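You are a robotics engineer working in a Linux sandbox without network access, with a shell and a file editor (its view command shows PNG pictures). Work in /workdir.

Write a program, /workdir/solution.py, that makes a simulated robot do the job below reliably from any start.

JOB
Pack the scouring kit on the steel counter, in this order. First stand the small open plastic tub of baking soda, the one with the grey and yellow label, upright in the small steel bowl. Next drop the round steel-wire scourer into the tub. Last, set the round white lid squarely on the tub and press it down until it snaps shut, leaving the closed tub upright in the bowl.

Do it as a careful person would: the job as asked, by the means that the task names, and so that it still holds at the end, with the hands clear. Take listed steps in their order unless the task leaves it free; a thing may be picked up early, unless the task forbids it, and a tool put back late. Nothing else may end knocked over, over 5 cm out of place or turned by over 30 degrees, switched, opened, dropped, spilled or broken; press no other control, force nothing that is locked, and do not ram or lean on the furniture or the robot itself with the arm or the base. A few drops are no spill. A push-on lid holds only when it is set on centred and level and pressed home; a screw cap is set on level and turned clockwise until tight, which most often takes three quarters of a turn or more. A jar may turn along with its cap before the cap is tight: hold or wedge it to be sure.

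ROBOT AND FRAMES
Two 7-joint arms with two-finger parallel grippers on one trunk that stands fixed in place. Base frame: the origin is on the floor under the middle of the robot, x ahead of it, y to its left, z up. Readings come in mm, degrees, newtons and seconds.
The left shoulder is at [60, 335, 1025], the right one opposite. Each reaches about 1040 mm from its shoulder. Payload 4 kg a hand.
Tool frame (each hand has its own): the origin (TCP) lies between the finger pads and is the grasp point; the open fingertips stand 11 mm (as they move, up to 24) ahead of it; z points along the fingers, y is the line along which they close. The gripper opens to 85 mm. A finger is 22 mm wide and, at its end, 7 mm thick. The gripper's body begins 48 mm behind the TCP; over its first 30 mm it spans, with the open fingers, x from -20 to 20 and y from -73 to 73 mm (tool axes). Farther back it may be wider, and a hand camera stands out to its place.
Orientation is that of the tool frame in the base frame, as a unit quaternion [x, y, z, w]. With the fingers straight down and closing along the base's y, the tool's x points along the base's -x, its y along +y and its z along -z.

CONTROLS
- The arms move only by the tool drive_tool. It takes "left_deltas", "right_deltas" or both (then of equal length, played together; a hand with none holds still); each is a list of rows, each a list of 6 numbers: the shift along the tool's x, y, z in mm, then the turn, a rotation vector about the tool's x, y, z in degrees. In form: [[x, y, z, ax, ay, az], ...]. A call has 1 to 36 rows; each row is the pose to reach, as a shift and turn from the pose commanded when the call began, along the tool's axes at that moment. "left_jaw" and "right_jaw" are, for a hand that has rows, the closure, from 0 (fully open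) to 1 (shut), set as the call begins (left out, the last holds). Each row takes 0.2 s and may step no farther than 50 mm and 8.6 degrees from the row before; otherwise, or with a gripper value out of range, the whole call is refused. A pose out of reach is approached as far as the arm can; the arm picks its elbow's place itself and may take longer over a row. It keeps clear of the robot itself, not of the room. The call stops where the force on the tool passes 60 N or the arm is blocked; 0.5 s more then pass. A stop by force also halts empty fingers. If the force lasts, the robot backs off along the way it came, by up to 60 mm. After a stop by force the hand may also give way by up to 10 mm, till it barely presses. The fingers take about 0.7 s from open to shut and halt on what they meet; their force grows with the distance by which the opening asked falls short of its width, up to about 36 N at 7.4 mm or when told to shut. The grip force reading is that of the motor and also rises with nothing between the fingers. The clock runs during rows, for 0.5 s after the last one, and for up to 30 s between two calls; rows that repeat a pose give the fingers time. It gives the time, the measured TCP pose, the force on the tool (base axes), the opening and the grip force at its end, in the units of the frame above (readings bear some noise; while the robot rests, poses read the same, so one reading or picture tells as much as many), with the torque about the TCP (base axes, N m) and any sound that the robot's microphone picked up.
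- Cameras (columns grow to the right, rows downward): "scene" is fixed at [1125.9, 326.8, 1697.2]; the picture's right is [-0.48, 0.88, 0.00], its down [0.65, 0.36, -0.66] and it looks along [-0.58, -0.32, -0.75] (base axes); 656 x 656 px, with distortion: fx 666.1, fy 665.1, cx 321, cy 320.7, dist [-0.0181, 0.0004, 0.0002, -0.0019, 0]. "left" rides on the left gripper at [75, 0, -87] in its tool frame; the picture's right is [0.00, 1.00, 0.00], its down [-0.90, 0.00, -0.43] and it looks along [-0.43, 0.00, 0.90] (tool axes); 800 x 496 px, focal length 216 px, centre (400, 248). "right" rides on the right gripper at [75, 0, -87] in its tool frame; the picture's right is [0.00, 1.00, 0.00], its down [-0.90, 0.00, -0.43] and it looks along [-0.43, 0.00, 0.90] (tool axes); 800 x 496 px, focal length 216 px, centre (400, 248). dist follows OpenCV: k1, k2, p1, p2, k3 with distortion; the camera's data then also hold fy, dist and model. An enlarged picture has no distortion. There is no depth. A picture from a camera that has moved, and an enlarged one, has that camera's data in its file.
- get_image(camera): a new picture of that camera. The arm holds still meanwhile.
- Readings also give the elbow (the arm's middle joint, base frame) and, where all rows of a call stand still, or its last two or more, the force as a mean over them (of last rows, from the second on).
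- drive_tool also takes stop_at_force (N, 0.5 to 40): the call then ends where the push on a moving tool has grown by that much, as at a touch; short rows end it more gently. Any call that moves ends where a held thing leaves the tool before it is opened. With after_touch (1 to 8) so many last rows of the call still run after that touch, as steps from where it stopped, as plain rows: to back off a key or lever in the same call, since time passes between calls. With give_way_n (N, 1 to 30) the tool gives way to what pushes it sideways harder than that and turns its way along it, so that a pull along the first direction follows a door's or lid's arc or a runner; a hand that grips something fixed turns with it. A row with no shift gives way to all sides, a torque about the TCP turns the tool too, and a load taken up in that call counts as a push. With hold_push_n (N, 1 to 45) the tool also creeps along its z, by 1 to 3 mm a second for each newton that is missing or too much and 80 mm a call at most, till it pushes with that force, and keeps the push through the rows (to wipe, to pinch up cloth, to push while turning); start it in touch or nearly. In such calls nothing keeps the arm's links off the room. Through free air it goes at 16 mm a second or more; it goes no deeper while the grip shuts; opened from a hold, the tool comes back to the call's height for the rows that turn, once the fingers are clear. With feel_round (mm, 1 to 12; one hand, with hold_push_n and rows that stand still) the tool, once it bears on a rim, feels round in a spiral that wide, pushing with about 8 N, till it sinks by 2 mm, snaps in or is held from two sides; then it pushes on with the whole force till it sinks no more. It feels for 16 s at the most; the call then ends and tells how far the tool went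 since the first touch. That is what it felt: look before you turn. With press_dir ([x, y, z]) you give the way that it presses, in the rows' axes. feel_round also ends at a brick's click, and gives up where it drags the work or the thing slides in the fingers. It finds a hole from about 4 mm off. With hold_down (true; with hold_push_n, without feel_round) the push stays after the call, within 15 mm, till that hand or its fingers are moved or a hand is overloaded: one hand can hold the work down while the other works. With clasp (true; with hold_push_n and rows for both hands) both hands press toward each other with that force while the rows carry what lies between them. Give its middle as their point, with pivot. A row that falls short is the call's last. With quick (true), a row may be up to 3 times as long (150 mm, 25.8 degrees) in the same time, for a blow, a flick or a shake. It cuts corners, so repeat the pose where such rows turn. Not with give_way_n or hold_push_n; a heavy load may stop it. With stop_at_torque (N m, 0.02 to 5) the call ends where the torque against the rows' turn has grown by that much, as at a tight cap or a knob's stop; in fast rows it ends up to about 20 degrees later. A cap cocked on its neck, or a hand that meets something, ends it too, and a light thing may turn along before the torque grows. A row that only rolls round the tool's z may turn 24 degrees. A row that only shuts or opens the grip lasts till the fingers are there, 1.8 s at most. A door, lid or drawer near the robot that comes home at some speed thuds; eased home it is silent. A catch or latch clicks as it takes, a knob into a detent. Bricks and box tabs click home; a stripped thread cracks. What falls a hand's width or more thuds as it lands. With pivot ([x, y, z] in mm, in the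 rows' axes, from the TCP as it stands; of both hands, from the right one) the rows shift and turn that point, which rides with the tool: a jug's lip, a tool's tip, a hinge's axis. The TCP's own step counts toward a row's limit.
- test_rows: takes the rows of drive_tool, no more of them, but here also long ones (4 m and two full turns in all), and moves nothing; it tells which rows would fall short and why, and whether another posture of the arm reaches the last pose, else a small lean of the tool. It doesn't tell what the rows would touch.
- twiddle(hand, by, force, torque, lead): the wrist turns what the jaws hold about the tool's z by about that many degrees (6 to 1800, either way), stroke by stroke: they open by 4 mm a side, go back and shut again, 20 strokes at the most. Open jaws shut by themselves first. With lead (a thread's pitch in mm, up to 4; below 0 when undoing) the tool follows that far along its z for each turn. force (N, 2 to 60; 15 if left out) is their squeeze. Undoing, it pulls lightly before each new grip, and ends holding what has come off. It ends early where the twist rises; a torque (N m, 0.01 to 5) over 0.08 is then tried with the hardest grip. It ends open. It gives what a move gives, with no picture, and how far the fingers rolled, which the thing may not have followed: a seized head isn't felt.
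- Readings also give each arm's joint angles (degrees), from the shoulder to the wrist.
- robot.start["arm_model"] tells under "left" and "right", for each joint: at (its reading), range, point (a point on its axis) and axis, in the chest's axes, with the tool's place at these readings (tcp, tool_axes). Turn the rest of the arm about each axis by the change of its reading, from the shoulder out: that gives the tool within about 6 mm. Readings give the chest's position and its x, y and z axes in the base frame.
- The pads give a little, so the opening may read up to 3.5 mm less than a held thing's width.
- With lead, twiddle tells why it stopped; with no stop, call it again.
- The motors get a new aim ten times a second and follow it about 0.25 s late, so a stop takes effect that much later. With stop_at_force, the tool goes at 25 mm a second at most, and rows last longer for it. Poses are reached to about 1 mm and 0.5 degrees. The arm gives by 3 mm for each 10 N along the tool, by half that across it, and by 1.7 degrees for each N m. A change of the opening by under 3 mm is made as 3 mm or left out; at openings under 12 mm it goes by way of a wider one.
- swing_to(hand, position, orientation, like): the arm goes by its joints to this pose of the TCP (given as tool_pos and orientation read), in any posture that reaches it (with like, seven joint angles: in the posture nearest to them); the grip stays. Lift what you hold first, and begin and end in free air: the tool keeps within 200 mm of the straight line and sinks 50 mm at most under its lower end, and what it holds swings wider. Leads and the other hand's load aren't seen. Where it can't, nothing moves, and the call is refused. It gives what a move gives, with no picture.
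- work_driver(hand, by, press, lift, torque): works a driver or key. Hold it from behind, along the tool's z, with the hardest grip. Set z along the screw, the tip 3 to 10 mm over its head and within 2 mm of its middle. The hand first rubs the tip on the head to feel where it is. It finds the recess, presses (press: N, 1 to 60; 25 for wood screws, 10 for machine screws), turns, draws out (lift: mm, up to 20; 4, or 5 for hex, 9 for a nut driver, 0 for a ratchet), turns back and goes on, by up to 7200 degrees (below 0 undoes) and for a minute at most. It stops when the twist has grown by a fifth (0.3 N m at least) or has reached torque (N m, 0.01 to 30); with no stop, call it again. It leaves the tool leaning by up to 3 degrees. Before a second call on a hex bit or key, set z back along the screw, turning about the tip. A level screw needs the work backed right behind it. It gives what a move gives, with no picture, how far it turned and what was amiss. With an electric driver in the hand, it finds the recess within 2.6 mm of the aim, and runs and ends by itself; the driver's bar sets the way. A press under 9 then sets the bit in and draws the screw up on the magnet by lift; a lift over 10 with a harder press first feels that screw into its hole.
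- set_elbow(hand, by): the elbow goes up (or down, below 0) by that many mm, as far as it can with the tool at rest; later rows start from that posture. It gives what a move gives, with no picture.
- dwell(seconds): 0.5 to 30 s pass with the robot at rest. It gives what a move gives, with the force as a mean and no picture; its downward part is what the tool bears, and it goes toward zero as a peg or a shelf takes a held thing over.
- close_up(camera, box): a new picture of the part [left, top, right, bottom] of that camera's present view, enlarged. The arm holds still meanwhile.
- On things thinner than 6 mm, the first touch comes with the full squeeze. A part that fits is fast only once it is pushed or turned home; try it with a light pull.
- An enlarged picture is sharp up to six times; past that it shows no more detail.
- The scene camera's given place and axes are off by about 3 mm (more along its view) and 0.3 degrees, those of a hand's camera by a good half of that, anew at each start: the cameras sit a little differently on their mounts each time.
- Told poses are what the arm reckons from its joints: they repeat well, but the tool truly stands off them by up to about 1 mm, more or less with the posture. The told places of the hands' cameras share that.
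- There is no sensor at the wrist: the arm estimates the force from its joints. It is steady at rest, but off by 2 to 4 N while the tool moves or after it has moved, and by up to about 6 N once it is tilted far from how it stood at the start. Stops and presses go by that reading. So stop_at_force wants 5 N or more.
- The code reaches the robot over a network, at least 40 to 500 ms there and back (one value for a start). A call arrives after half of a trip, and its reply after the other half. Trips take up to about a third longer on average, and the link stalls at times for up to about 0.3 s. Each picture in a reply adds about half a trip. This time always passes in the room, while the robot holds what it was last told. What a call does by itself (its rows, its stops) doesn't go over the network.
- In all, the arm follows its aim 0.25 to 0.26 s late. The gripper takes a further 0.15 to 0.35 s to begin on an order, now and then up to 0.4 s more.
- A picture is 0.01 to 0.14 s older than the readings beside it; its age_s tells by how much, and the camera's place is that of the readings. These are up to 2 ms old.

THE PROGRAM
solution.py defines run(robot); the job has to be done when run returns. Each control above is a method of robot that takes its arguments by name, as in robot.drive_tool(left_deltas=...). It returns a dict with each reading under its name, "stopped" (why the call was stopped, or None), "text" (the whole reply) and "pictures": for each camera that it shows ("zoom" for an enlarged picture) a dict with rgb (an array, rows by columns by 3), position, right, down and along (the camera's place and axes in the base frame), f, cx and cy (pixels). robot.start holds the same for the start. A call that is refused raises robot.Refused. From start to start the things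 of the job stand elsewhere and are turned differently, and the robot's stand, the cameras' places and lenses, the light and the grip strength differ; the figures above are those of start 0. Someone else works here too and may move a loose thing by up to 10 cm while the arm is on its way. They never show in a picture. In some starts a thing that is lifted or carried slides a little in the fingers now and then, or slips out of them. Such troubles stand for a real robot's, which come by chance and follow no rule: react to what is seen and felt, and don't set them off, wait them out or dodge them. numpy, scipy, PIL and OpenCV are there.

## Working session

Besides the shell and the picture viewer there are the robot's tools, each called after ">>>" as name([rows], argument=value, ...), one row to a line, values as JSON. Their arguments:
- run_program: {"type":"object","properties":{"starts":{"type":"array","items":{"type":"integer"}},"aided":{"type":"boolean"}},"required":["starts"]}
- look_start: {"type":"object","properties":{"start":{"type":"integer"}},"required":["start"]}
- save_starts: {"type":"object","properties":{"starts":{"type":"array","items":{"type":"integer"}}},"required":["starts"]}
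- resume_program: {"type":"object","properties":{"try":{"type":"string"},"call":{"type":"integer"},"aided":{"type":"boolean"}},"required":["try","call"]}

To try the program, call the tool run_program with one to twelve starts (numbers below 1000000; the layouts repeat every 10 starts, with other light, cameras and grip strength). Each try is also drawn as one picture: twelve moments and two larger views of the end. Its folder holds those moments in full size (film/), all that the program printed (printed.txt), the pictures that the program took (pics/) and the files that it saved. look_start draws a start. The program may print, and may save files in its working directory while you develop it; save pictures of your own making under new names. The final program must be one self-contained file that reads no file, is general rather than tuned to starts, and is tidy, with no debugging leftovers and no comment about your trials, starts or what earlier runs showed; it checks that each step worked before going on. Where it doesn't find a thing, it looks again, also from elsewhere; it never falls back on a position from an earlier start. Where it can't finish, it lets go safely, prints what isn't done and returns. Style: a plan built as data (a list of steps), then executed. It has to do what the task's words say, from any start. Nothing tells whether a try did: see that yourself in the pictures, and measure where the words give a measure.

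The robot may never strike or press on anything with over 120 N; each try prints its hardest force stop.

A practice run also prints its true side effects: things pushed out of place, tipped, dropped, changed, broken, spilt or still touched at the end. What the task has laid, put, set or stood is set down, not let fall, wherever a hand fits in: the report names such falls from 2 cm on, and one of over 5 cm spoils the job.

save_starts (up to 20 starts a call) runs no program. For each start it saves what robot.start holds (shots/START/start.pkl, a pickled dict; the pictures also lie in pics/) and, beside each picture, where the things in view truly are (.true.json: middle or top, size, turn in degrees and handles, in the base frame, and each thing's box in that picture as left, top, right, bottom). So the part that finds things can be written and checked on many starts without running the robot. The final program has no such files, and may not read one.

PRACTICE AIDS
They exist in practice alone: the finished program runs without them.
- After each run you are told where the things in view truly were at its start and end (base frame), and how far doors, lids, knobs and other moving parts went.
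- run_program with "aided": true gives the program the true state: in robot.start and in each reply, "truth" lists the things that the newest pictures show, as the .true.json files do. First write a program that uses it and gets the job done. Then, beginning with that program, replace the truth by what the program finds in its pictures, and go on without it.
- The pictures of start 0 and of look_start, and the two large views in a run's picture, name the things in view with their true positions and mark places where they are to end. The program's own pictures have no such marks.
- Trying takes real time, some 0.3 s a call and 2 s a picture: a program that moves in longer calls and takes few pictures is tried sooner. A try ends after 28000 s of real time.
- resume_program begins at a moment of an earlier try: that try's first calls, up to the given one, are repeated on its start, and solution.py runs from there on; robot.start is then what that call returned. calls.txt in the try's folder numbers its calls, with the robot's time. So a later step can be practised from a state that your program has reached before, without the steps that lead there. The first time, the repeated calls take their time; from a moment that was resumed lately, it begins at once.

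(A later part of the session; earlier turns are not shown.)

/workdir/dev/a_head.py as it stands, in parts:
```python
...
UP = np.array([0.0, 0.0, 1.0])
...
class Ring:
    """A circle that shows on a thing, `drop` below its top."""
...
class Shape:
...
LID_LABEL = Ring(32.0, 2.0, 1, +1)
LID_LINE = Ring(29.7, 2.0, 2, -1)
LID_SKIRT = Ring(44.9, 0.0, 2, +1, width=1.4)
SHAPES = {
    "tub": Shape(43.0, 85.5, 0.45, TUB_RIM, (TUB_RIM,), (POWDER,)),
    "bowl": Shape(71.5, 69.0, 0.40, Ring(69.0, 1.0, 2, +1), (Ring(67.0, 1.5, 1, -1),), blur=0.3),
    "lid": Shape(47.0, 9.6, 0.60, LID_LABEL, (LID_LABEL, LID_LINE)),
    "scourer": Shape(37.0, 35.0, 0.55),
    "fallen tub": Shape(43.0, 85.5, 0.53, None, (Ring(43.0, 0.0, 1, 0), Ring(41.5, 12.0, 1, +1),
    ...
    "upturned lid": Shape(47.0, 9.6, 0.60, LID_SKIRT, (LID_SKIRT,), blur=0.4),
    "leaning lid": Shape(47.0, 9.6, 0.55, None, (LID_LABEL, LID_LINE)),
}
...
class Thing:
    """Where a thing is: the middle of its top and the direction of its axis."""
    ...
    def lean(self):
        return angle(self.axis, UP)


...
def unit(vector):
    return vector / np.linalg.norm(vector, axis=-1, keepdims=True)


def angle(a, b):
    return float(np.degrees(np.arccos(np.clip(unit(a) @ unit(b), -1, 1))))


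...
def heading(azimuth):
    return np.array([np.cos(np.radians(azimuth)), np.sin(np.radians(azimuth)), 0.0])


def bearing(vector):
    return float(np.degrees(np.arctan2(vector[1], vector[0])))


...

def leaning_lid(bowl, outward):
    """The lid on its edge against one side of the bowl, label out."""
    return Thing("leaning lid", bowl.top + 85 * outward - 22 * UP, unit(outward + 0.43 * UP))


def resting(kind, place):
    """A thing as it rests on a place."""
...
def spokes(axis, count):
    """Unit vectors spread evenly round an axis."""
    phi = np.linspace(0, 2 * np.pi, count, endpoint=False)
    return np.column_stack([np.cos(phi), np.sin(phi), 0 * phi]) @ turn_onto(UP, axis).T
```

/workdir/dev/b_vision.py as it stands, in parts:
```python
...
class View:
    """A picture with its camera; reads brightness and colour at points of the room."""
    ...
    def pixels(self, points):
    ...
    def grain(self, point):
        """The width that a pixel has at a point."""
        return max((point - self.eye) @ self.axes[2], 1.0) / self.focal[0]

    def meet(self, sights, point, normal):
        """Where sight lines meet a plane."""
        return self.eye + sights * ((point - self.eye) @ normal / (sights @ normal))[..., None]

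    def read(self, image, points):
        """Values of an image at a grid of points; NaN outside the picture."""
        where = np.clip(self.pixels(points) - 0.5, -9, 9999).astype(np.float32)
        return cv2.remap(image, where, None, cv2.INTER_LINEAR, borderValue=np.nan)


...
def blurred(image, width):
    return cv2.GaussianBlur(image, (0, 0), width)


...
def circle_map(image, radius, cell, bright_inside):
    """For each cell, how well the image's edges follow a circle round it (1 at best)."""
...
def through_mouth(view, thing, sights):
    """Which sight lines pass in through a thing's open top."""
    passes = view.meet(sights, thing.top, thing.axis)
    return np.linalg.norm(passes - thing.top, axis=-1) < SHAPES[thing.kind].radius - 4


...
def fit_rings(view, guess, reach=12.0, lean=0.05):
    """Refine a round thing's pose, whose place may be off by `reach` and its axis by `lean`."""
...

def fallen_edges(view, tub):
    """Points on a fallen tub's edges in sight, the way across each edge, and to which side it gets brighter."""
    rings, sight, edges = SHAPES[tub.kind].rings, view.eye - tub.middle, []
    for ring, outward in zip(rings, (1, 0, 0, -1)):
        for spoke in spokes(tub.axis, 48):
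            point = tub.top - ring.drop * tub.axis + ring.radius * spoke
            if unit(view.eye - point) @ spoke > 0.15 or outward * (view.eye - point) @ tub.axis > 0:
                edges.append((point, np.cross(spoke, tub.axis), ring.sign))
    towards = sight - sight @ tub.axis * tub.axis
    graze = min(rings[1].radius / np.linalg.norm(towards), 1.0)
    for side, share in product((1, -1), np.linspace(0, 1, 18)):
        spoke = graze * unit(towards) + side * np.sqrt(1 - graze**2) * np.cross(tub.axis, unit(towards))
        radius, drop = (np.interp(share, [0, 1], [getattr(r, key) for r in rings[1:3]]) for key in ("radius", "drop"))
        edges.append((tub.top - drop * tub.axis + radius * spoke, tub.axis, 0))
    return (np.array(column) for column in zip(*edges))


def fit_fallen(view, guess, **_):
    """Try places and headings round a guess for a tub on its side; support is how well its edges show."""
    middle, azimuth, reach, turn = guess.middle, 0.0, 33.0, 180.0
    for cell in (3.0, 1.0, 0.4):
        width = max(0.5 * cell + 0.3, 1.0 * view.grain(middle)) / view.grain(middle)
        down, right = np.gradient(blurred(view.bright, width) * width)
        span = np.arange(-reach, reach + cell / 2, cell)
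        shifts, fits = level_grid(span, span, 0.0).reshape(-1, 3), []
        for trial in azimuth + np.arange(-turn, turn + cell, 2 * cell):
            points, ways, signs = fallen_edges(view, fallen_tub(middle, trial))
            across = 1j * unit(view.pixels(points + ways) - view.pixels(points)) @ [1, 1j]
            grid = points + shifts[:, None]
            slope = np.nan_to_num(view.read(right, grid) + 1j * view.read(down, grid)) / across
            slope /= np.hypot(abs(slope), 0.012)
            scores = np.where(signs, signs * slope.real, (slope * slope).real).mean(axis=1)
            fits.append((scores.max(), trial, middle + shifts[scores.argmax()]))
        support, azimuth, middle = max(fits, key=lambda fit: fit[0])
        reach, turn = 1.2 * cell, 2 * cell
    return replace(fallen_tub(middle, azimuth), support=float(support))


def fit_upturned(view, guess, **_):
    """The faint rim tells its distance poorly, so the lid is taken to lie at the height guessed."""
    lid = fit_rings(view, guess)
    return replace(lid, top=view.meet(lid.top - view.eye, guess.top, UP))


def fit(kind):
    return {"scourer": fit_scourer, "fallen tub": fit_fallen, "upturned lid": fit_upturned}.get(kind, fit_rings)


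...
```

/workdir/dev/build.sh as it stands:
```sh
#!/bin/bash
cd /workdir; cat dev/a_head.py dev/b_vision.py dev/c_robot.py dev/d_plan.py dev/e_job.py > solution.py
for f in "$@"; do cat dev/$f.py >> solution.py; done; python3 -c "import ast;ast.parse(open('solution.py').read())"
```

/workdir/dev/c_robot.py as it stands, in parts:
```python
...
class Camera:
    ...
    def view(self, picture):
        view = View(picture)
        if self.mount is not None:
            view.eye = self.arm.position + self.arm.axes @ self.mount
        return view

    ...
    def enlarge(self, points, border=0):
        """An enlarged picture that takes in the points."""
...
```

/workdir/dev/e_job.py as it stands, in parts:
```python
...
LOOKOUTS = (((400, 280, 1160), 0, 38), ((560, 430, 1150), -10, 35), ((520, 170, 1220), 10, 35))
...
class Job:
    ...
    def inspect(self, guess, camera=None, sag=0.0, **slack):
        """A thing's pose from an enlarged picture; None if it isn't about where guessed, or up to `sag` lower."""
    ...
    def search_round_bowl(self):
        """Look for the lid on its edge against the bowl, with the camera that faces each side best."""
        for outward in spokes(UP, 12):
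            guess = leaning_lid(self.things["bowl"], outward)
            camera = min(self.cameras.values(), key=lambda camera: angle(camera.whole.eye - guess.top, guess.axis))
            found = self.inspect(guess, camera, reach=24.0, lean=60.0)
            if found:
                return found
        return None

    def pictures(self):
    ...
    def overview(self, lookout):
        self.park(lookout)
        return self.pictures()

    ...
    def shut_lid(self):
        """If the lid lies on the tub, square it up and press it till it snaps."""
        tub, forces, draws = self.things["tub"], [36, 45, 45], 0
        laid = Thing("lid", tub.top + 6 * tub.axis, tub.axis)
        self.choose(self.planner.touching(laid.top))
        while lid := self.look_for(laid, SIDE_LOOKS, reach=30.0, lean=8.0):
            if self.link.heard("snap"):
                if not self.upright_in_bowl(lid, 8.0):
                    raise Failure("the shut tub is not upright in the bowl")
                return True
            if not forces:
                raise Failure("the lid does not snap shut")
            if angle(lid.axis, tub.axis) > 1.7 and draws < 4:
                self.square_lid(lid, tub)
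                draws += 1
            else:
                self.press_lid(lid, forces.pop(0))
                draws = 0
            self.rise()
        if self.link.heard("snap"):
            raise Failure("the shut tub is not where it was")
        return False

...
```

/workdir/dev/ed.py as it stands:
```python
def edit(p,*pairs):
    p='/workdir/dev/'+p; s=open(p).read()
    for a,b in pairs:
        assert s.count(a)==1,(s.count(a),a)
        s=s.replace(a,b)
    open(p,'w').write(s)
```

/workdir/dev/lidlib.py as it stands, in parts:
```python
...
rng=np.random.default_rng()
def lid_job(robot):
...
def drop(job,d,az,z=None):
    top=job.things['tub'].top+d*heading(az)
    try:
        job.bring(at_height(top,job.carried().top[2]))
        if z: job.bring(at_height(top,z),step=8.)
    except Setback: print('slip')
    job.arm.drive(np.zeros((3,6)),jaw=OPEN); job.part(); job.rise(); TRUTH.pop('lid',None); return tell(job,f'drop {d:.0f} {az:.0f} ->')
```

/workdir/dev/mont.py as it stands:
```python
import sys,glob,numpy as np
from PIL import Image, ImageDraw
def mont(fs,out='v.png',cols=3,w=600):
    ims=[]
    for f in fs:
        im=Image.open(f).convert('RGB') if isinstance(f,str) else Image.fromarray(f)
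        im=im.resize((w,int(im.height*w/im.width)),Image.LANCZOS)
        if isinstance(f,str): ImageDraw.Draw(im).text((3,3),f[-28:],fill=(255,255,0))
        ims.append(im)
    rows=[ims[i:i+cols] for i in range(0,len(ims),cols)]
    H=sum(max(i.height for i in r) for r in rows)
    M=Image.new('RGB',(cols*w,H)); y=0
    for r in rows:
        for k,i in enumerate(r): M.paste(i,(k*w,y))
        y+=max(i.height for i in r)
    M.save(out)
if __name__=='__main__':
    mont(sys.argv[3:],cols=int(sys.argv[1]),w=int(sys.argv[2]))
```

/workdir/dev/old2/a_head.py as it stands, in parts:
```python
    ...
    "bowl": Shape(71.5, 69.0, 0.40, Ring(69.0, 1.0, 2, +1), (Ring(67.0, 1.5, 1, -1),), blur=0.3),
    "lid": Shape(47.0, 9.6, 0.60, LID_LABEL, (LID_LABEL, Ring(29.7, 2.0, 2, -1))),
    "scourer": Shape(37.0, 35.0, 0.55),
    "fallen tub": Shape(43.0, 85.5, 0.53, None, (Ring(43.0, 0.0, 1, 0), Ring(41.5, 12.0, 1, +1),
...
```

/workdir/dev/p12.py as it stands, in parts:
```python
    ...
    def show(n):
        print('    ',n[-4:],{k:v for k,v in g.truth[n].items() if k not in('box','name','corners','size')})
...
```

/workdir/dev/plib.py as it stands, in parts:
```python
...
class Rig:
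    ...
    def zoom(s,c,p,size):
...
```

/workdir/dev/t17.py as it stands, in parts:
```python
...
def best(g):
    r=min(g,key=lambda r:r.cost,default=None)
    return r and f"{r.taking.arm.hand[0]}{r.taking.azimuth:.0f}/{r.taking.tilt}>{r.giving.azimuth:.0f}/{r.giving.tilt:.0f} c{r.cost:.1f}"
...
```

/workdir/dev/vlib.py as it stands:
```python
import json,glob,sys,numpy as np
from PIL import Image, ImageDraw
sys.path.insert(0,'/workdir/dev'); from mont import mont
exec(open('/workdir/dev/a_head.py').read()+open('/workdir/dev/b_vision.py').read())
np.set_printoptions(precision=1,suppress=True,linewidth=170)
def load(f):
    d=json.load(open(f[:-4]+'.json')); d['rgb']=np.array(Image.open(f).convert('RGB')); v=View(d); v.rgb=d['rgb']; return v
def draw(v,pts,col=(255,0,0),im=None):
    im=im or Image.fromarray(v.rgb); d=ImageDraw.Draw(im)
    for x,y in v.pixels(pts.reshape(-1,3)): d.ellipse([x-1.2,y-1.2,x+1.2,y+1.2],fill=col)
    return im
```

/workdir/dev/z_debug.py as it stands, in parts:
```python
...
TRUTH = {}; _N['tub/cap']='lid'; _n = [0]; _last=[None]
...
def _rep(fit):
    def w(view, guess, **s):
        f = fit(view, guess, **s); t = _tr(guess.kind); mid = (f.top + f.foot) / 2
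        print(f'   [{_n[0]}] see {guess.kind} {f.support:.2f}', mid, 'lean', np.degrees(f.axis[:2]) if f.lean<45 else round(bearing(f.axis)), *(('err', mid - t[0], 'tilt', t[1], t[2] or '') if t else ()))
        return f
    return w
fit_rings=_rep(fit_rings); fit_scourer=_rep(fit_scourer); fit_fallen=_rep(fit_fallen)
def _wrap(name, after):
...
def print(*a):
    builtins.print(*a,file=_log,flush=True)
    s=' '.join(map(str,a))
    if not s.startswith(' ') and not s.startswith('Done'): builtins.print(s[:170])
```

```bash
cd /workdir; for r in 079_start54 080_start55; do head -6 runs/$r/log.txt | cut -c1-130; grep "see .*lid \(0\.[6-9]\|1\.\)" runs/$r/log.txt | cut -c1-130; done; echo; grep "see leaning lid \(0\.[3-9]\|1\.\)" runs/078_start54/log.txt | cut -c1-130; echo; grep "see .*lid \(0\.[6-9]\|1\.\)\|see leaning lid 0\.[3-5]" runs/076_start53/log.txt | head -14 | cut -c1-130; ls runs/079_start54/pics | grep zoom.png | head -4;  ls runs/080_start55/pics | grep zoom.png | head -4
```

```text
drop 20 196 -> r 23 az -162 ([837.0, 289.0, 898.0], 10) ([859.0, 296.0, 853.0], 1)
 [13] route left [-11.2  25.    0. ] [-11.2  25.    0. ] cost 0.3 ground 803.5
   [15] see lid 0.35 [826.9 296.3 943.2] lean [7.  6.4] err [-10.1   7.3  45.2] tilt 10 
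   [17] see lid 0.55 [827.4 272.7 951.1] lean [-9.3 -2.7] err [ -9.6 -16.3  53.1] tilt 10 
   [19] see lid 0.42 [841.  305.8 930.5] lean [-16.6  10.2] err [ 4.  16.8 32.5] tilt 10 
   [26] see lid 0.11 [816.  301.9 815.3] lean [-0.  0.] err [-21.   12.9 -82.7] tilt 10 
   [97] see upturned lid 0.60 [850.7 277.6 862.5] lean [-0. -0.] err [ 13.7 -11.4 -35.5] tilt 10 
drop 22 315 -> r 33 az -31 ([787.0, -52.0, 897.0], 12) ([759.0, -35.0, 853.0], 1)
 [13] route right [33.8 25.   0. ] [33.8 25.   0. ] cost 0.3 ground 803.5
   [15] see lid 0.16 [778.6 -40.6 898.5] lean [-4.9  1.6] err [-8.4 11.4  1.5] tilt 12 
   [17] see lid 0.20 [775.4 -57.2 911.6] lean [-5.7 -0.4] err [-11.6  -5.2  14.6] tilt 12 
   [19] see lid 0.17 [768.5 -44.2 905.3] lean [ 2.  -0.8] err [-18.5   7.8   8.3] tilt 12 
   [26] see lid 0.11 [777.6  31.5 806.9] lean [0. 0.] err [ -9.4  83.5 -90.1] tilt 12 
   [54] see upturned lid 0.61 [745.5   1.3 851.5] lean [-0. -0.] err [-41.5  53.3 -45.5] tilt 12 
   [95] see upturned lid 0.60 [746.1   0.  853.1] lean [-0. -0.] err [-40.9  52.  -43.9] tilt 12 
   [139] see upturned lid 0.60 [745.6   1.1 851.7] lean [-0. -0.] err [-41.4  53.1 -45.3] tilt 12 


   [19] see lid 0.60 [790.8  76.1 939.5] lean [-1.4 -1.7] err [-76.2 -68.9  91.5] tilt 63 
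   [56] see upturned lid 0.92 [801.6 142.2 849.1] lean [-0. -0.] err [-65.4  -2.8   1.1] tilt 63 
   [59] see upturned lid 0.67 [798.3 187.1 779.5] lean [0. 0.] err [-68.7  42.1 -68.5] tilt 63 
   [63] see upturned lid 1.00 [829.  117.  864.9] lean [-0.  0.] err [-38.  -28.   16.9] tilt 63 
   [95] see upturned lid 0.63 [833.9 163.4 808.1] lean [0. 0.] err [-33.1  18.4 -39.9] tilt 63 
   [138] see upturned lid 0.93 [801.6 142.1 849.2] lean [-0. -0.] err [-65.4  -2.9   1.2] tilt 63 
   [141] see upturned lid 0.68 [798.2 188.  778.7] lean [0. 0.] err [-68.8  43.  -69.3] tilt 63 
   [145] see upturned lid 1.00 [828.7 116.8 865. ] lean [-0.  0.] err [-38.3 -28.2  17. ] tilt 63 
   [177] see upturned lid 0.63 [834.3 163.5 807.3] lean [0. 0.] err [-32.7  18.5 -40.7] tilt 63 
   [220] see upturned lid 0.92 [801.7 141.9 849.4] lean [-0. -0.] err [-65.3  -3.1   1.4] tilt 63 
   [223] see upturned lid 0.67 [798.3 187.3 779.4] lean [0. 0.] err [-68.7  42.3 -68.6] tilt 63 
   [247] see leaning lid 0.33 [834.  170.7 886.1] lean 52 err [-33.   25.7  38.1] tilt 63 
   [259] see upturned lid 0.64 [834.5 163.8 807.4] lean [0. 0.] err [-32.5  18.8 -40.6] tilt 63 
   [302] see upturned lid 0.93 [801.6 142.2 849.2] lean [-0. -0.] err [-65.4  -2.8   1.2] tilt 63 
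134_zoom.png
149_zoom.png
151_zoom.png
154_zoom.png
136_zoom.png
151_zoom.png
153_zoom.png
156_zoom.png
```

```bash
cd /workdir/dev && grep -h "see upturned lid" ../runs/04[345]_start27/log.txt ../runs/07[01457]_*/log.txt | awk '$6>0.5' | tr -d '[]' | awk '{printf "%s z%s e(%s,%s) | ",$5,$8,$13,$14} END{print ""}' | fold -w 200 | head -12
python3 - <<'E'
exec(open('/workdir/dev/ed.py').read())
edit('b_vision.py',
('''def fit_upturned(view''','''def fit_lid(view, guess, reach=8.0, lean=0.05):
    """Find the label within `reach` in the plane of the guess, and refine the pose from there."""
    across, along = spokes(guess.axis, 4)[:2]
    span = np.arange(-90, 90.1, 2.0)
    shifts = span[:, None, None] * across + span[None, :, None] * along
    score = circle_map(view.read(view.bright, guess.top + shifts), LID_LABEL.radius, 2.0, True)
    near = np.linalg.norm(shifts, axis=-1) <= reach
    return fit_rings(view, replace(guess, top=guess.top + shifts[near][score[near].argmax()]), lean=lean)


def fit_upturned(view'''))
E
cat > t22.py <<'E'
exec(open('/workdir/dev/vlib.py').read())
import time
for run,b,fs in (('079_start54',(859,296),(149,151,154)),('080_start55',(759,-35),(151,153,156)),('049_start52',(797,172),(144,155,157,159))):
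    for f in fs:
        v=load(f'/workdir/runs/{run}/pics/{f}_zoom.png'); t=fit_lid(v,Thing('lid',np.array([*b,901.5])),reach=45,lean=8.)
        print(run,f,f'{t.support:.2f}',t.middle,round(t.lean))
for run,b in (('078_start54',(859,296)),('076_start53',(804,92)),('077_start53',(804,92)),('070_start53',(804,92))):
    bowl=Thing('bowl',np.array([*b,873.2])); fs=sorted(glob.glob(f'/workdir/runs/{run}/pics/*zoom.png'))[:32]
    for f in fs:
        v=load(f)
        for o in spokes(UP,12):
            g=leaning_lid(bowl,o); P=v.pixels(g.top+72*spokes(g.axis,16)); 
            if np.linalg.norm((P.min(0)+P.max(0))/2-v.size/2)<14:
                t=fit_lid(v,g,reach=35,lean=60.)
                if t.support>.3: print(run,f[-12:-9],round(bearing(o)),'view',round(angle(v.eye-g.top,g.axis)),f'{t.support:.2f}',t.middle,round(t.lean),round(bearing(t.axis)))
E
python3 t22.py
```

```text
0.17 z812.6 e(,) | 1.00 z827.1 e(,) | 0.17 z806.5 e(,) | 1.00 z810.6 e(,) | 1.00 z810.2 e(,) | 0.97 z809. e(,) | 0.95 z809.4 e(,) | 0.21 z813. e(-12.2,-3.2) | 1.00 z827.2 e(48.2,-46.4) | 0.14 z804.2 e
(42.1,-32.5) | 0.86 z811.3 e(-0.6,-0.1) | 0.80 z810.2 e(0.2,-1.2) | 0.79 z809.2 e(-0.,-0.5) | 0.81 z809.4 e(0.4,-0.4) | 0.17 z815.8 e(24.6,-13.) | 1.00 z826.7 e(27.,-40.2) | 0.23 z843.5 e(-16.8,-50.5)
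 | 0.38 z824.1 e(36.4,-70.4) | 0.33 z818.4 e(34.3,-71.6) | 0.28 z789.8 e(60.2,-31.8) | 0.73 z813. e(-2.,-0.4) | 0.73 z814.2 e(-0.6,0.3) | 0.79 z811.7 e(-0.4,0.2) | 0.77 z811.3 e(-0.7,0.) | 1.00 z810.9
 e(,) | 1.00 z810. e(,) | 0.77 z809.4 e(,) | 1.00 z811.2 e(-0.8,-0.2) | 1.00 z809.6 e(0.2,-0.3) | 0.76 z809. e(0.3,-0.3) | 1.00 z811.2 e(-0.5,-0.2) | 1.00 z810. e(-0.1,-0.2) | 0.86 z809.5 e(-0.1,0.1) 
| 0.16 z800.3 e(-34.2,-88.6) | 1.00 z827.1 e(-42.8,-111.4) | 0.17 z792.7 e(-35.,-93.7) | 1.00 z811.5 e(-0.9,0.2) | 1.00 z809.7 e(-0.7,0.3) | 0.74 z809.2 e(-0.,-0.1) | 1.00 z809.7 e(-27.3,-38.2) | 1.00
 z811.2 e(-25.8,-38.7) | 0.86 z809.8 e(-25.4,-38.4) | 1.00 z809.7 e(-2.4,-0.3) | 0.80 z810.7 e(-0.8,-0.3) | 0.78 z809.9 e(-0.5,0.2) | 1.00 z807.9 e(-1.7,0.4) | 0.99 z810.4 e(-0.1,-1.1) | 0.87 z809. e(
0.1,-0.9) | 1.00 z810.8 e(,) | 0.88 z809.7 e(,) | 1.00 z810.5 e(,) | 0.86 z809.9 e(,) | 1.00 z810.2 e(-2.,0.2) | 1.00 z812. e(-0.4,-1.1) | 0.81 z810.5 e(0.1,-0.8) | 
079_start54 149 1.00 [839.  289.2 896.4] 10
079_start54 151 1.00 [839.1 289.5 896.7] 10
079_start54 154 1.00 [838.6 288.9 896.7] 10
080_start55 151 1.00 [788.  -49.8 898.3] 12
080_start55 153 1.00 [787.8 -49.7 898.9] 12
080_start55 156 1.00 [788.3 -49.5 899. ] 12
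049_start52 144 1.00 [817.6 200.4 898.8] 11
049_start52 155 1.00 [795.5 172.6 898.1] 12
049_start52 157 1.00 [795.2 172.7 898.4] 12
049_start52 159 1.00 [795.  172.4 897.7] 12
077_start53 184 -90 view 24 1.00 [832.1  22.  845.6] 67 -73
070_start53 170 -120 view 39 1.00 [755.1  34.2 846.4] 66 -132
070_start53 185 -150 view 23 1.00 [754.2  32.4 848. ] 66 -132
```

```bash
cd /workdir/dev && cat > t23.py <<'E'
exec(open('/workdir/dev/vlib.py').read())
ims=[]
for run,b,az in (('078_start54',(859,296),44),('076_start53',(804,92),40)):
    bowl=Thing('bowl',np.array([*b,873.2])); fs=sorted(glob.glob(f'/workdir/runs/{run}/pics/*zoom.png'))[:34]; n=0
    for f in fs:
        v=load(f)
        if v.eye[2]<1500: continue
        for a in (30,60):
            g=leaning_lid(bowl,heading(a)); P=v.pixels(g.top+72*spokes(g.axis,16)); d=np.linalg.norm((P.min(0)+P.max(0))/2-v.size/2)
            if d<60:
                t=fit_lid(v,g,reach=35,lean=60.); print(run,f[-12:-9],a,round(d),'view',round(angle(v.eye-g.top,g.axis)),f'{t.support:.2f}',t.middle,round(t.lean),round(bearing(t.axis)))
                im=draw(v,g.top+32*spokes(g.axis,40)); draw(v,t.top+32*spokes(t.axis,40),(0,255,0),im); im.save(f'/tmp/l{len(ims)}.png'); ims.append(f'/tmp/l{len(ims)}.png')
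import os; os.system('cd /workdir; python3 dev/mont.py 4 380 '+' '.join(ims[:4]))
E
python3 t23.py
```

```text
078_start54 174 30 3 view 79 0.08 [917.7 349.7 859.7] 62 24
078_start54 175 60 4 view 93 0.12 [903.2 370.  844.9] 71 68
076_start53 176 30 3 view 95 0.05 [858.3 149.5 861.1] 66 28
```

View /workdir/v.png

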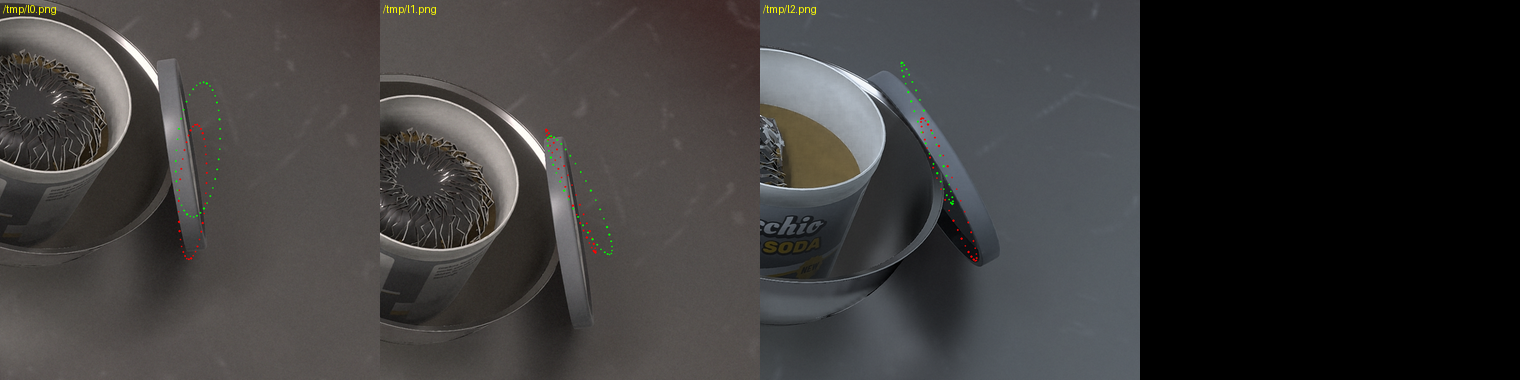

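```bash
cd /workdir/dev && python3 - <<'E'
exec(open('/workdir/dev/ed.py').read())
edit('a_head.py',
('''LID_LINE = Ring(29.7, 2.0, 2, -1)
''',''),
('(LID_LABEL, LID_LINE)),\n    "scourer"','(LID_LABEL, Ring(29.7, 2.0, 2, -1))),\n    "scourer"'),
('Shape(47.0, 9.6, 0.55, None, (LID_LABEL, LID_LINE)),','Shape(47.0, 9.6, 0.35),'),
('''def leaning_lid(bowl, outward):
    """The lid on its edge against one side of the bowl, label out."""
    return Thing("leaning lid", bowl.top + 85 * outward - 22 * UP, unit(outward + 0.43 * UP))


''',''),
)
edit('b_vision.py',
('''def fallen_edges(view, tub):''','''def edge_reader(view, width):
    """A function that tells how clearly edges run along `ways` at `points`, 1 at best; signs tell the bright side."""
    down, right = np.gradient(blurred(view.bright, width) * width)

    def read(points, ways, signs=0):
        across = 1j * unit(view.pixels(points + ways) - view.pixels(points)) @ [1, 1j]
        slope = np.nan_to_num(view.read(right, points) + 1j * view.read(down, points)) / across
        slope /= np.hypot(abs(slope), 0.012)
        return np.where(signs, signs * slope.real, (slope * slope).real)
    return read


def fallen_edges(view, tub):'''),
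('''        width = max(0.5 * cell + 0.3, 1.0 * view.grain(middle)) / view.grain(middle)
        down, right = np.gradient(blurred(view.bright, width) * width)
''','''        read = edge_reader(view, max((0.5 * cell + 0.3) / view.grain(middle), 1.0))
'''),
('''            across = 1j * unit(view.pixels(points + ways) - view.pixels(points)) @ [1, 1j]
            grid = points + shifts[:, None]
            slope = np.nan_to_num(view.read(right, grid) + 1j * view.read(down, grid)) / across
            slope /= np.hypot(abs(slope), 0.012)
            scores = np.where(signs, signs * slope.real, (slope * slope).real).mean(axis=1)
''','''            scores = read(points + shifts[:, None], ways, signs).mean(axis=1)
'''),
('''def fit_lid(view''','''def leaning_lid(views, bowl):
    """The likeliest pose of a lid on its edge against the bowl; support is how well its outline shows."""
    shape, fits = SHAPES["leaning lid"], []
    readers = [edge_reader(view, 1.5 / view.grain(bowl.top)) for view in views]
    errors = np.array(list(product((-3.0, 0.0, 3.0), repeat=3)))[:, None]
    for outward, (distance, slope) in product(spokes(UP, 90), ((81, 0.34), (86, 0.46))):
        lid = Thing("leaning lid", bowl.top + distance * outward - 22 * UP, unit(outward + slope * UP))
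        rim, supports = spokes(lid.axis, 36), []
        for view, read in zip(views, readers):
            sight = view.eye - lid.top
            points = lid.top + shape.radius * rim - np.outer((rim @ sight) * (lid.axis @ sight) > 0, lid.top - lid.foot)
            hidden = (points[:, 2] < bowl.top[2]) & through_mouth(view, bowl, points - view.eye)
            supports.append((read(points + errors, np.cross(rim, lid.axis)) * ~hidden).mean(axis=1).max())
        fits.append(replace(lid, support=float(np.mean(supports))))
    return max(fits, key=lambda fit: fit.support)


def fit_lid(view'''),
('''    """The faint rim tells its distance poorly, so the lid is taken to lie at the height guessed."""
    lid = fit_rings(view, guess)
    return replace(lid, top=view.meet(lid.top - view.eye, guess.top, UP))
''','''    """The faint rim tells its distance only roughly, so the lid is taken to lie at the height guessed."""
    lid = fit_rings(view, guess)
    return replace(lid, top=view.meet(lid.top - view.eye, guess.top, UP)) if abs(lid.top - guess.top)[2] < 25 else lid
'''),
('''    return {"scourer": fit_scourer, "fallen tub": fit_fallen, "upturned lid": fit_upturned}.get(kind, fit_rings)
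''','''    special = {"scourer": fit_scourer, "lid": fit_lid, "fallen tub": fit_fallen, "upturned lid": fit_upturned}
    return special.get(kind, fit_rings)
'''),
('def fit_lid(view, guess, reach=8.0, lean=0.05):','def fit_lid(view, guess, reach=14.0, lean=0.05):'),
)
edit('e_job.py',
('''        """Look for the lid on its edge against the bowl, with the camera that faces each side best."""
        for outward in spokes(UP, 12):
            guess = leaning_lid(self.things["bowl"], outward)
            camera = min(self.cameras.values(), key=lambda camera: angle(camera.whole.eye - guess.top, guess.axis))
            found = self.inspect(guess, camera, reach=24.0, lean=60.0)
            if found:
                return found
        return None
''','''        """Look for the lid on its edge against the bowl; None if it doesn't show."""
        bowl = self.things["bowl"]
        found = leaning_lid([camera.enlarge(bowl.middle + 130 * spokes(UP, 16)) for camera in self.cameras.values()], bowl)
        return found if found.support >= SHAPES[found.kind].enough else None
'''),
('SIDE_LOOKS, reach=30.0, lean=8.0)','SIDE_LOOKS, reach=42.0, lean=8.0)'),
)
edit('z_debug.py',("fit_rings=_rep(fit_rings);","""_ll=leaning_lid
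def leaning_lid(v,b):
    f=_ll(v,b); print('leaning?',round(f.support,2),round(bearing(f.top-b.top))); return f
fit_rings=_rep(fit_rings);"""))
E
cat > q17.py <<'E'
def run(robot):
    import pickle
    job=lid_job(robot); drop(job,rng.uniform(24,34),rng.uniform(0,360)); D=[]
    for l in LOOKOUTS[:2]:
        job.overview(l); b=job.things['bowl']
        D.append([vars(c.enlarge(b.middle+130*spokes(UP,16))) for c in job.cameras.values()]); job.search_round_bowl()
    for vs in D:
        for v in vs: del v['tan']; v['bright']=v['bright'].astype(np.float16)
    pickle.dump((D,b.top,TRUTH.get('lid')),open('lean.pkl','wb'))
E
cd ..; dev/build.sh z_debug qlib lidlib q17
```

```text
(no output)
```

>>> resume_program(try="049_start53", call=109, aided=true)

```text
start 53: the program ran to its end; ended at 192 s after 33 calls; force stops 0; side effects: none; picture: runs/081_start53/film.png
truly, at the start (base frame, mm): baking soda tub middle [654.0, -219.0, 847.0], turned -14.0 degrees; small steel bowl middle [810.0, 90.0, 839.0], turned -25.0 degrees; steel scourer middle [670.0, -90.0, 822.0], turned 31.0 degrees; lid middle [513.0, 200.0, 809.0], turned -90.0 degrees
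truly, at the end (base frame, mm): baking soda tub middle [804.0, 92.0, 853.0], turned 7.0 degrees; small steel bowl middle [804.0, 92.0, 839.0], turned -25.0 degrees; steel scourer middle [802.0, 91.0, 850.0]; bench scraper middle [576.0, -628.0, 816.0], turned 176.0 degrees
drop 30 332 -> r 81 az -26 ([877.0, 56.0, 849.0], 65) ([804.0, 92.0, 853.0], 0)
leaning? 0.49 -28
leaning? 0.61 -28
```

>>> resume_program(try="049_start54", call=108, aided=true)

```text
start 54: the program ran to its end; ended at 217 s after 33 calls; force stops 0; side effects: none; picture: runs/082_start54/film.png
truly, at the start (base frame, mm): baking soda tub middle [693.0, 85.0, 847.0], turned -143.0 degrees; small steel bowl middle [865.0, 295.0, 839.0], turned -118.0 degrees; steel scourer middle [824.0, -186.0, 822.0], turned -128.0 degrees; lid middle [685.0, 250.0, 809.0], turned -90.0 degrees
truly, at the end (base frame, mm): baking soda tub middle [859.0, 296.0, 853.0], turned -141.0 degrees; small steel bowl middle [859.0, 296.0, 839.0], turned -118.0 degrees; steel scourer middle [859.0, 297.0, 870.0]; lid middle [796.0, 348.0, 848.0], turned -91.0 degrees; bench scraper middle [748.0, -579.0, 816.0], turned 176.0 degrees; plastic sheet middle [685.0, -675.0, 794.0], its own corners [[556.0, -510.0, 745.0], [575.0, -811.0, 714.0], [881.0, -832.0, 820.0], [909.0, -534.0, 812.0]], 64% lying open
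drop 31 139 -> r 82 az 140 ([796.0, 348.0, 848.0], 63) ([859.0, 296.0, 853.0], 1)
leaning? 0.73 140
leaning? 0.63 140
```

>>> resume_program(try="049_start55", call=109, aided=true)

```text
start 55: the program ran to its end; ended at 250 s after 33 calls; force stops 0; side effects: none; picture: runs/083_start55/film.png
truly, at the start (base frame, mm): baking soda tub middle [620.0, 0.0, 847.0], turned -171.0 degrees; small steel bowl middle [763.0, -36.0, 839.0], turned -91.0 degrees; steel scourer middle [762.0, -475.0, 822.0], turned 82.0 degrees
truly, at the end (base frame, mm): baking soda tub middle [759.0, -35.0, 853.0], turned -174.0 degrees; small steel bowl middle [759.0, -35.0, 839.0], turned -93.0 degrees; steel scourer middle [759.0, -35.0, 855.0]; bench scraper middle [731.0, -628.0, 816.0], turned 176.0 degrees
drop 26 166 -> r 80 az 162 ([683.0, -10.0, 849.0], 67) ([759.0, -35.0, 853.0], 2)
leaning? 0.68 160
leaning? 0.65 160
```

>>> resume_program(try="049_start57", call=134, aided=true)

```text
start 57: the program ran to its end; ended at 296 s after 33 calls; force stops 0; side effects: none; picture: runs/084_start57/film.png
truly, at the start (base frame, mm): baking soda tub middle [827.0, -165.0, 847.0], turned 49.0 degrees; small steel bowl middle [798.0, 170.0, 839.0], turned -80.0 degrees; steel scourer middle [741.0, -327.0, 822.0], turned -34.0 degrees; lid middle [624.0, 300.0, 809.0], turned -90.0 degrees
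truly, at the end (base frame, mm): baking soda tub middle [793.0, 172.0, 853.0], turned 70.0 degrees; small steel bowl middle [793.0, 172.0, 839.0], turned -79.0 degrees; steel scourer middle [792.0, 172.0, 864.0]; bench scraper middle [687.0, -529.0, 816.0], turned 176.0 degrees; plastic sheet middle [635.0, -625.0, 794.0], its own corners [[502.0, -460.0, 745.0], [529.0, -760.0, 715.0], [831.0, -783.0, 820.0], [859.0, -484.0, 811.0]], 64% lying open; lid middle [781.0, 252.0, 849.0], turned -121.0 degrees
drop 25 125 -> r 81 az 99 ([781.0, 252.0, 849.0], 65) ([793.0, 172.0, 853.0], 1)
leaning? 0.62 96
leaning? 0.64 100
```

```bash
cd /workdir/dev; cat > t24.py <<'E'
exec(open('/workdir/dev/vlib.py').read())
import pickle,time,inspect
src=open('/workdir/dev/b_vision.py').read(); i=src.index('def leaning_lid'); j=src.index('def fit_lid')
exec(src[i:j].replace('return max(fits, key=lambda fit: fit.support)','return fits'))
for f in sorted(glob.glob('/workdir/runs/*/lean.pkl')):
    D,b,t=pickle.load(open(f,'rb')); az=bearing(np.array(t['centre'])-b)
    for vs in D:
        V=[]
        for d in vs: v=View.__new__(View); v.__dict__.update(d); v.bright=v.bright.astype(np.float32); V.append(v)
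        t0=time.time(); F=leaning_lid(V,Thing('bowl',b)); dt=time.time()-t0
        off=[abs((bearing(x.top-b)-az+180)%360-180) for x in F]
        print(f[14:25],round(max(x.support for x in F),2),'elsewhere',round(max(x.support for x,o in zip(F,off) if o>45),2),round(dt,1),'s')
E
python3 t24.py
```

```text
081_start53 0.5 elsewhere 0.26 0.3 s
081_start53 0.61 elsewhere 0.24 0.3 s
082_start54 0.73 elsewhere 0.24 0.3 s
082_start54 0.63 elsewhere 0.26 0.3 s
083_start55 0.69 elsewhere 0.23 0.3 s
083_start55 0.65 elsewhere 0.29 0.3 s
084_start57 0.62 elsewhere 0.24 0.3 s
084_start57 0.64 elsewhere 0.2 0.3 s
```

```bash
cd /workdir/dev; ls; wc -l a_head.py b_vision.py c_robot.py d_plan.py e_job.py; cat build.sh; cat a_head.py
```

```text
a_head.py
b_vision.py
build.sh
c_robot.py
d_plan.py
e_job.py
ed.py
k.py
k0.py
k2.py
lab.pkl
lidlib.py
mont.py
old
old2
p1.py
p10.py
p11.py
p12.py
p2.py
p3.py
p4.py
p5.py
p6.py
p7.py
p8.py
p9.py
plib.py
q1.py
q10.py
q11.py
q12.py
q13.py
q14.py
q15.py
q16.py
q17.py
q2.py
q3.py
q4.py
q5.py
q6.py
q7.py
q8.py
q9.py
qlib.py
t1.py
t10.py
t11.py
t12.py
t13.py
t14.py
t15.py
t16.py
t17.py
t18.py
t19.py
t2.py
t20.py
t21.py
t22.py
t23.py
t24.py
t3.py
t4.py
t5.py
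t6.py
t7.py
t8.py
t9.py
vlib.py
z_debug.py
  129 a_head.py
  333 b_vision.py
  172 c_robot.py
  195 d_plan.py
  608 e_job.py
 1437 total
#!/bin/bash
cd /workdir; cat dev/a_head.py dev/b_vision.py dev/c_robot.py dev/d_plan.py dev/e_job.py > solution.py
for f in "$@"; do cat dev/$f.py >> solution.py; done; python3 -c "import ast;ast.parse(open('solution.py').read())"
"""Pack the scouring kit: tub into the bowl, scourer into the tub, lid snapped on.

Lengths are in mm, angles in degrees, all places in the robot's base frame.
"""
from dataclasses import dataclass, field, replace
from itertools import product

import cv2
import numpy as np
from scipy.ndimage import gaussian_filter1d
from scipy.optimize import least_squares
from scipy.spatial.transform import Rotation

UP = np.array([0.0, 0.0, 1.0])
FLAT = np.array([1.0, 1.0, 0.0])
HANDS = ("left", "right")


# --------------------------------------------------------------------------- the things

@dataclass(frozen=True)
class Ring:
    """A circle that shows on a thing, `drop` below its top."""
    radius: float
    drop: float
    order: int    # 1: a step, 2: a thin line
    sign: int     # +1: more inside or on the line than around it, -1: less
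    shade: str = "bright"
    width: float = 0.35


@dataclass(frozen=True)
class Shape:
    radius: float
    height: float
    enough: float          # the support that a fit needs to be believed
    outline: Ring = None   # what shows from afar
    rings: tuple = ()      # what shows in an enlarged picture
    inner: tuple = ()      # what may show deep inside
    blur: float = 0.12     # how ill-defined the rings are


TUB_RIM = Ring(42.3, 0.2, 2, +1)
POWDER = Ring(39.25, 28.5, 1, +1, "tan")
LID_LABEL = Ring(32.0, 2.0, 1, +1)
LID_SKIRT = Ring(44.9, 0.0, 2, +1, width=1.4)
SHAPES = {
    "tub": Shape(43.0, 85.5, 0.45, TUB_RIM, (TUB_RIM,), (POWDER,)),
    "bowl": Shape(71.5, 69.0, 0.40, Ring(69.0, 1.0, 2, +1), (Ring(67.0, 1.5, 1, -1),), blur=0.3),
    "lid": Shape(47.0, 9.6, 0.60, LID_LABEL, (LID_LABEL, Ring(29.7, 2.0, 2, -1))),
    "scourer": Shape(37.0, 35.0, 0.55),
    "fallen tub": Shape(43.0, 85.5, 0.53, None, (Ring(43.0, 0.0, 1, 0), Ring(41.5, 12.0, 1, +1),
                                                 Ring(38.0, 80.0, 1, -1), Ring(37.3, 85.5, 1, 0))),
    "upturned lid": Shape(47.0, 9.6, 0.60, LID_SKIRT, (LID_SKIRT,), blur=0.4),
    "leaning lid": Shape(47.0, 9.6, 0.35),
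}


@dataclass
class Thing:
    """Where a thing is: the middle of its top and the direction of its axis."""
    kind: str
    top: np.ndarray
    axis: np.ndarray = field(default_factory=UP.copy)
    support: float = 0.0

    @property
    def foot(self):
        return self.top - SHAPES[self.kind].height * self.axis

    @property
    def middle(self):
        return (self.top + self.foot) / 2

    @property
    def lean(self):
        return angle(self.axis, UP)


# --------------------------------------------------------------------------- geometry

def unit(vector):
    return vector / np.linalg.norm(vector, axis=-1, keepdims=True)


def angle(a, b):
    return float(np.degrees(np.arccos(np.clip(unit(a) @ unit(b), -1, 1))))


def apart(a, b):
    """Level distance between two points."""
    return float(np.linalg.norm((a - b)[:2]))


def heading(azimuth):
    return np.array([np.cos(np.radians(azimuth)), np.sin(np.radians(azimuth)), 0.0])


def bearing(vector):
    return float(np.degrees(np.arctan2(vector[1], vector[0])))


def fallen_tub(middle, azimuth):
    axis = unit(heading(azimuth) + 0.07 * UP)
    return Thing("fallen tub", middle + SHAPES["tub"].height / 2 * axis, axis)


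def resting(kind, place):
    """A thing as it rests on a place."""
    return fallen_tub(place + 40.3 * UP, 0.0) if kind == "fallen tub" else Thing(kind, place + SHAPES[kind].height * UP)


def attitude(azimuth, tilt):
    """Tool axes: fingers leaning `tilt` from straight down towards `azimuth`, camera on top."""
    sin, cos = np.sin(np.radians(tilt)), np.cos(np.radians(tilt))
    x, z = cos * heading(azimuth) + sin * UP, sin * heading(azimuth) - cos * UP
    return np.column_stack([x, np.cross(z, x), z])


def turn_onto(a, b):
    """The smallest rotation that takes direction a to direction b."""
    return Rotation.align_vectors([b], [a])[0].as_matrix()


def spokes(axis, count):
    """Unit vectors spread evenly round an axis."""
    phi = np.linspace(0, 2 * np.pi, count, endpoint=False)
    return np.column_stack([np.cos(phi), np.sin(phi), 0 * phi]) @ turn_onto(UP, axis).T
```

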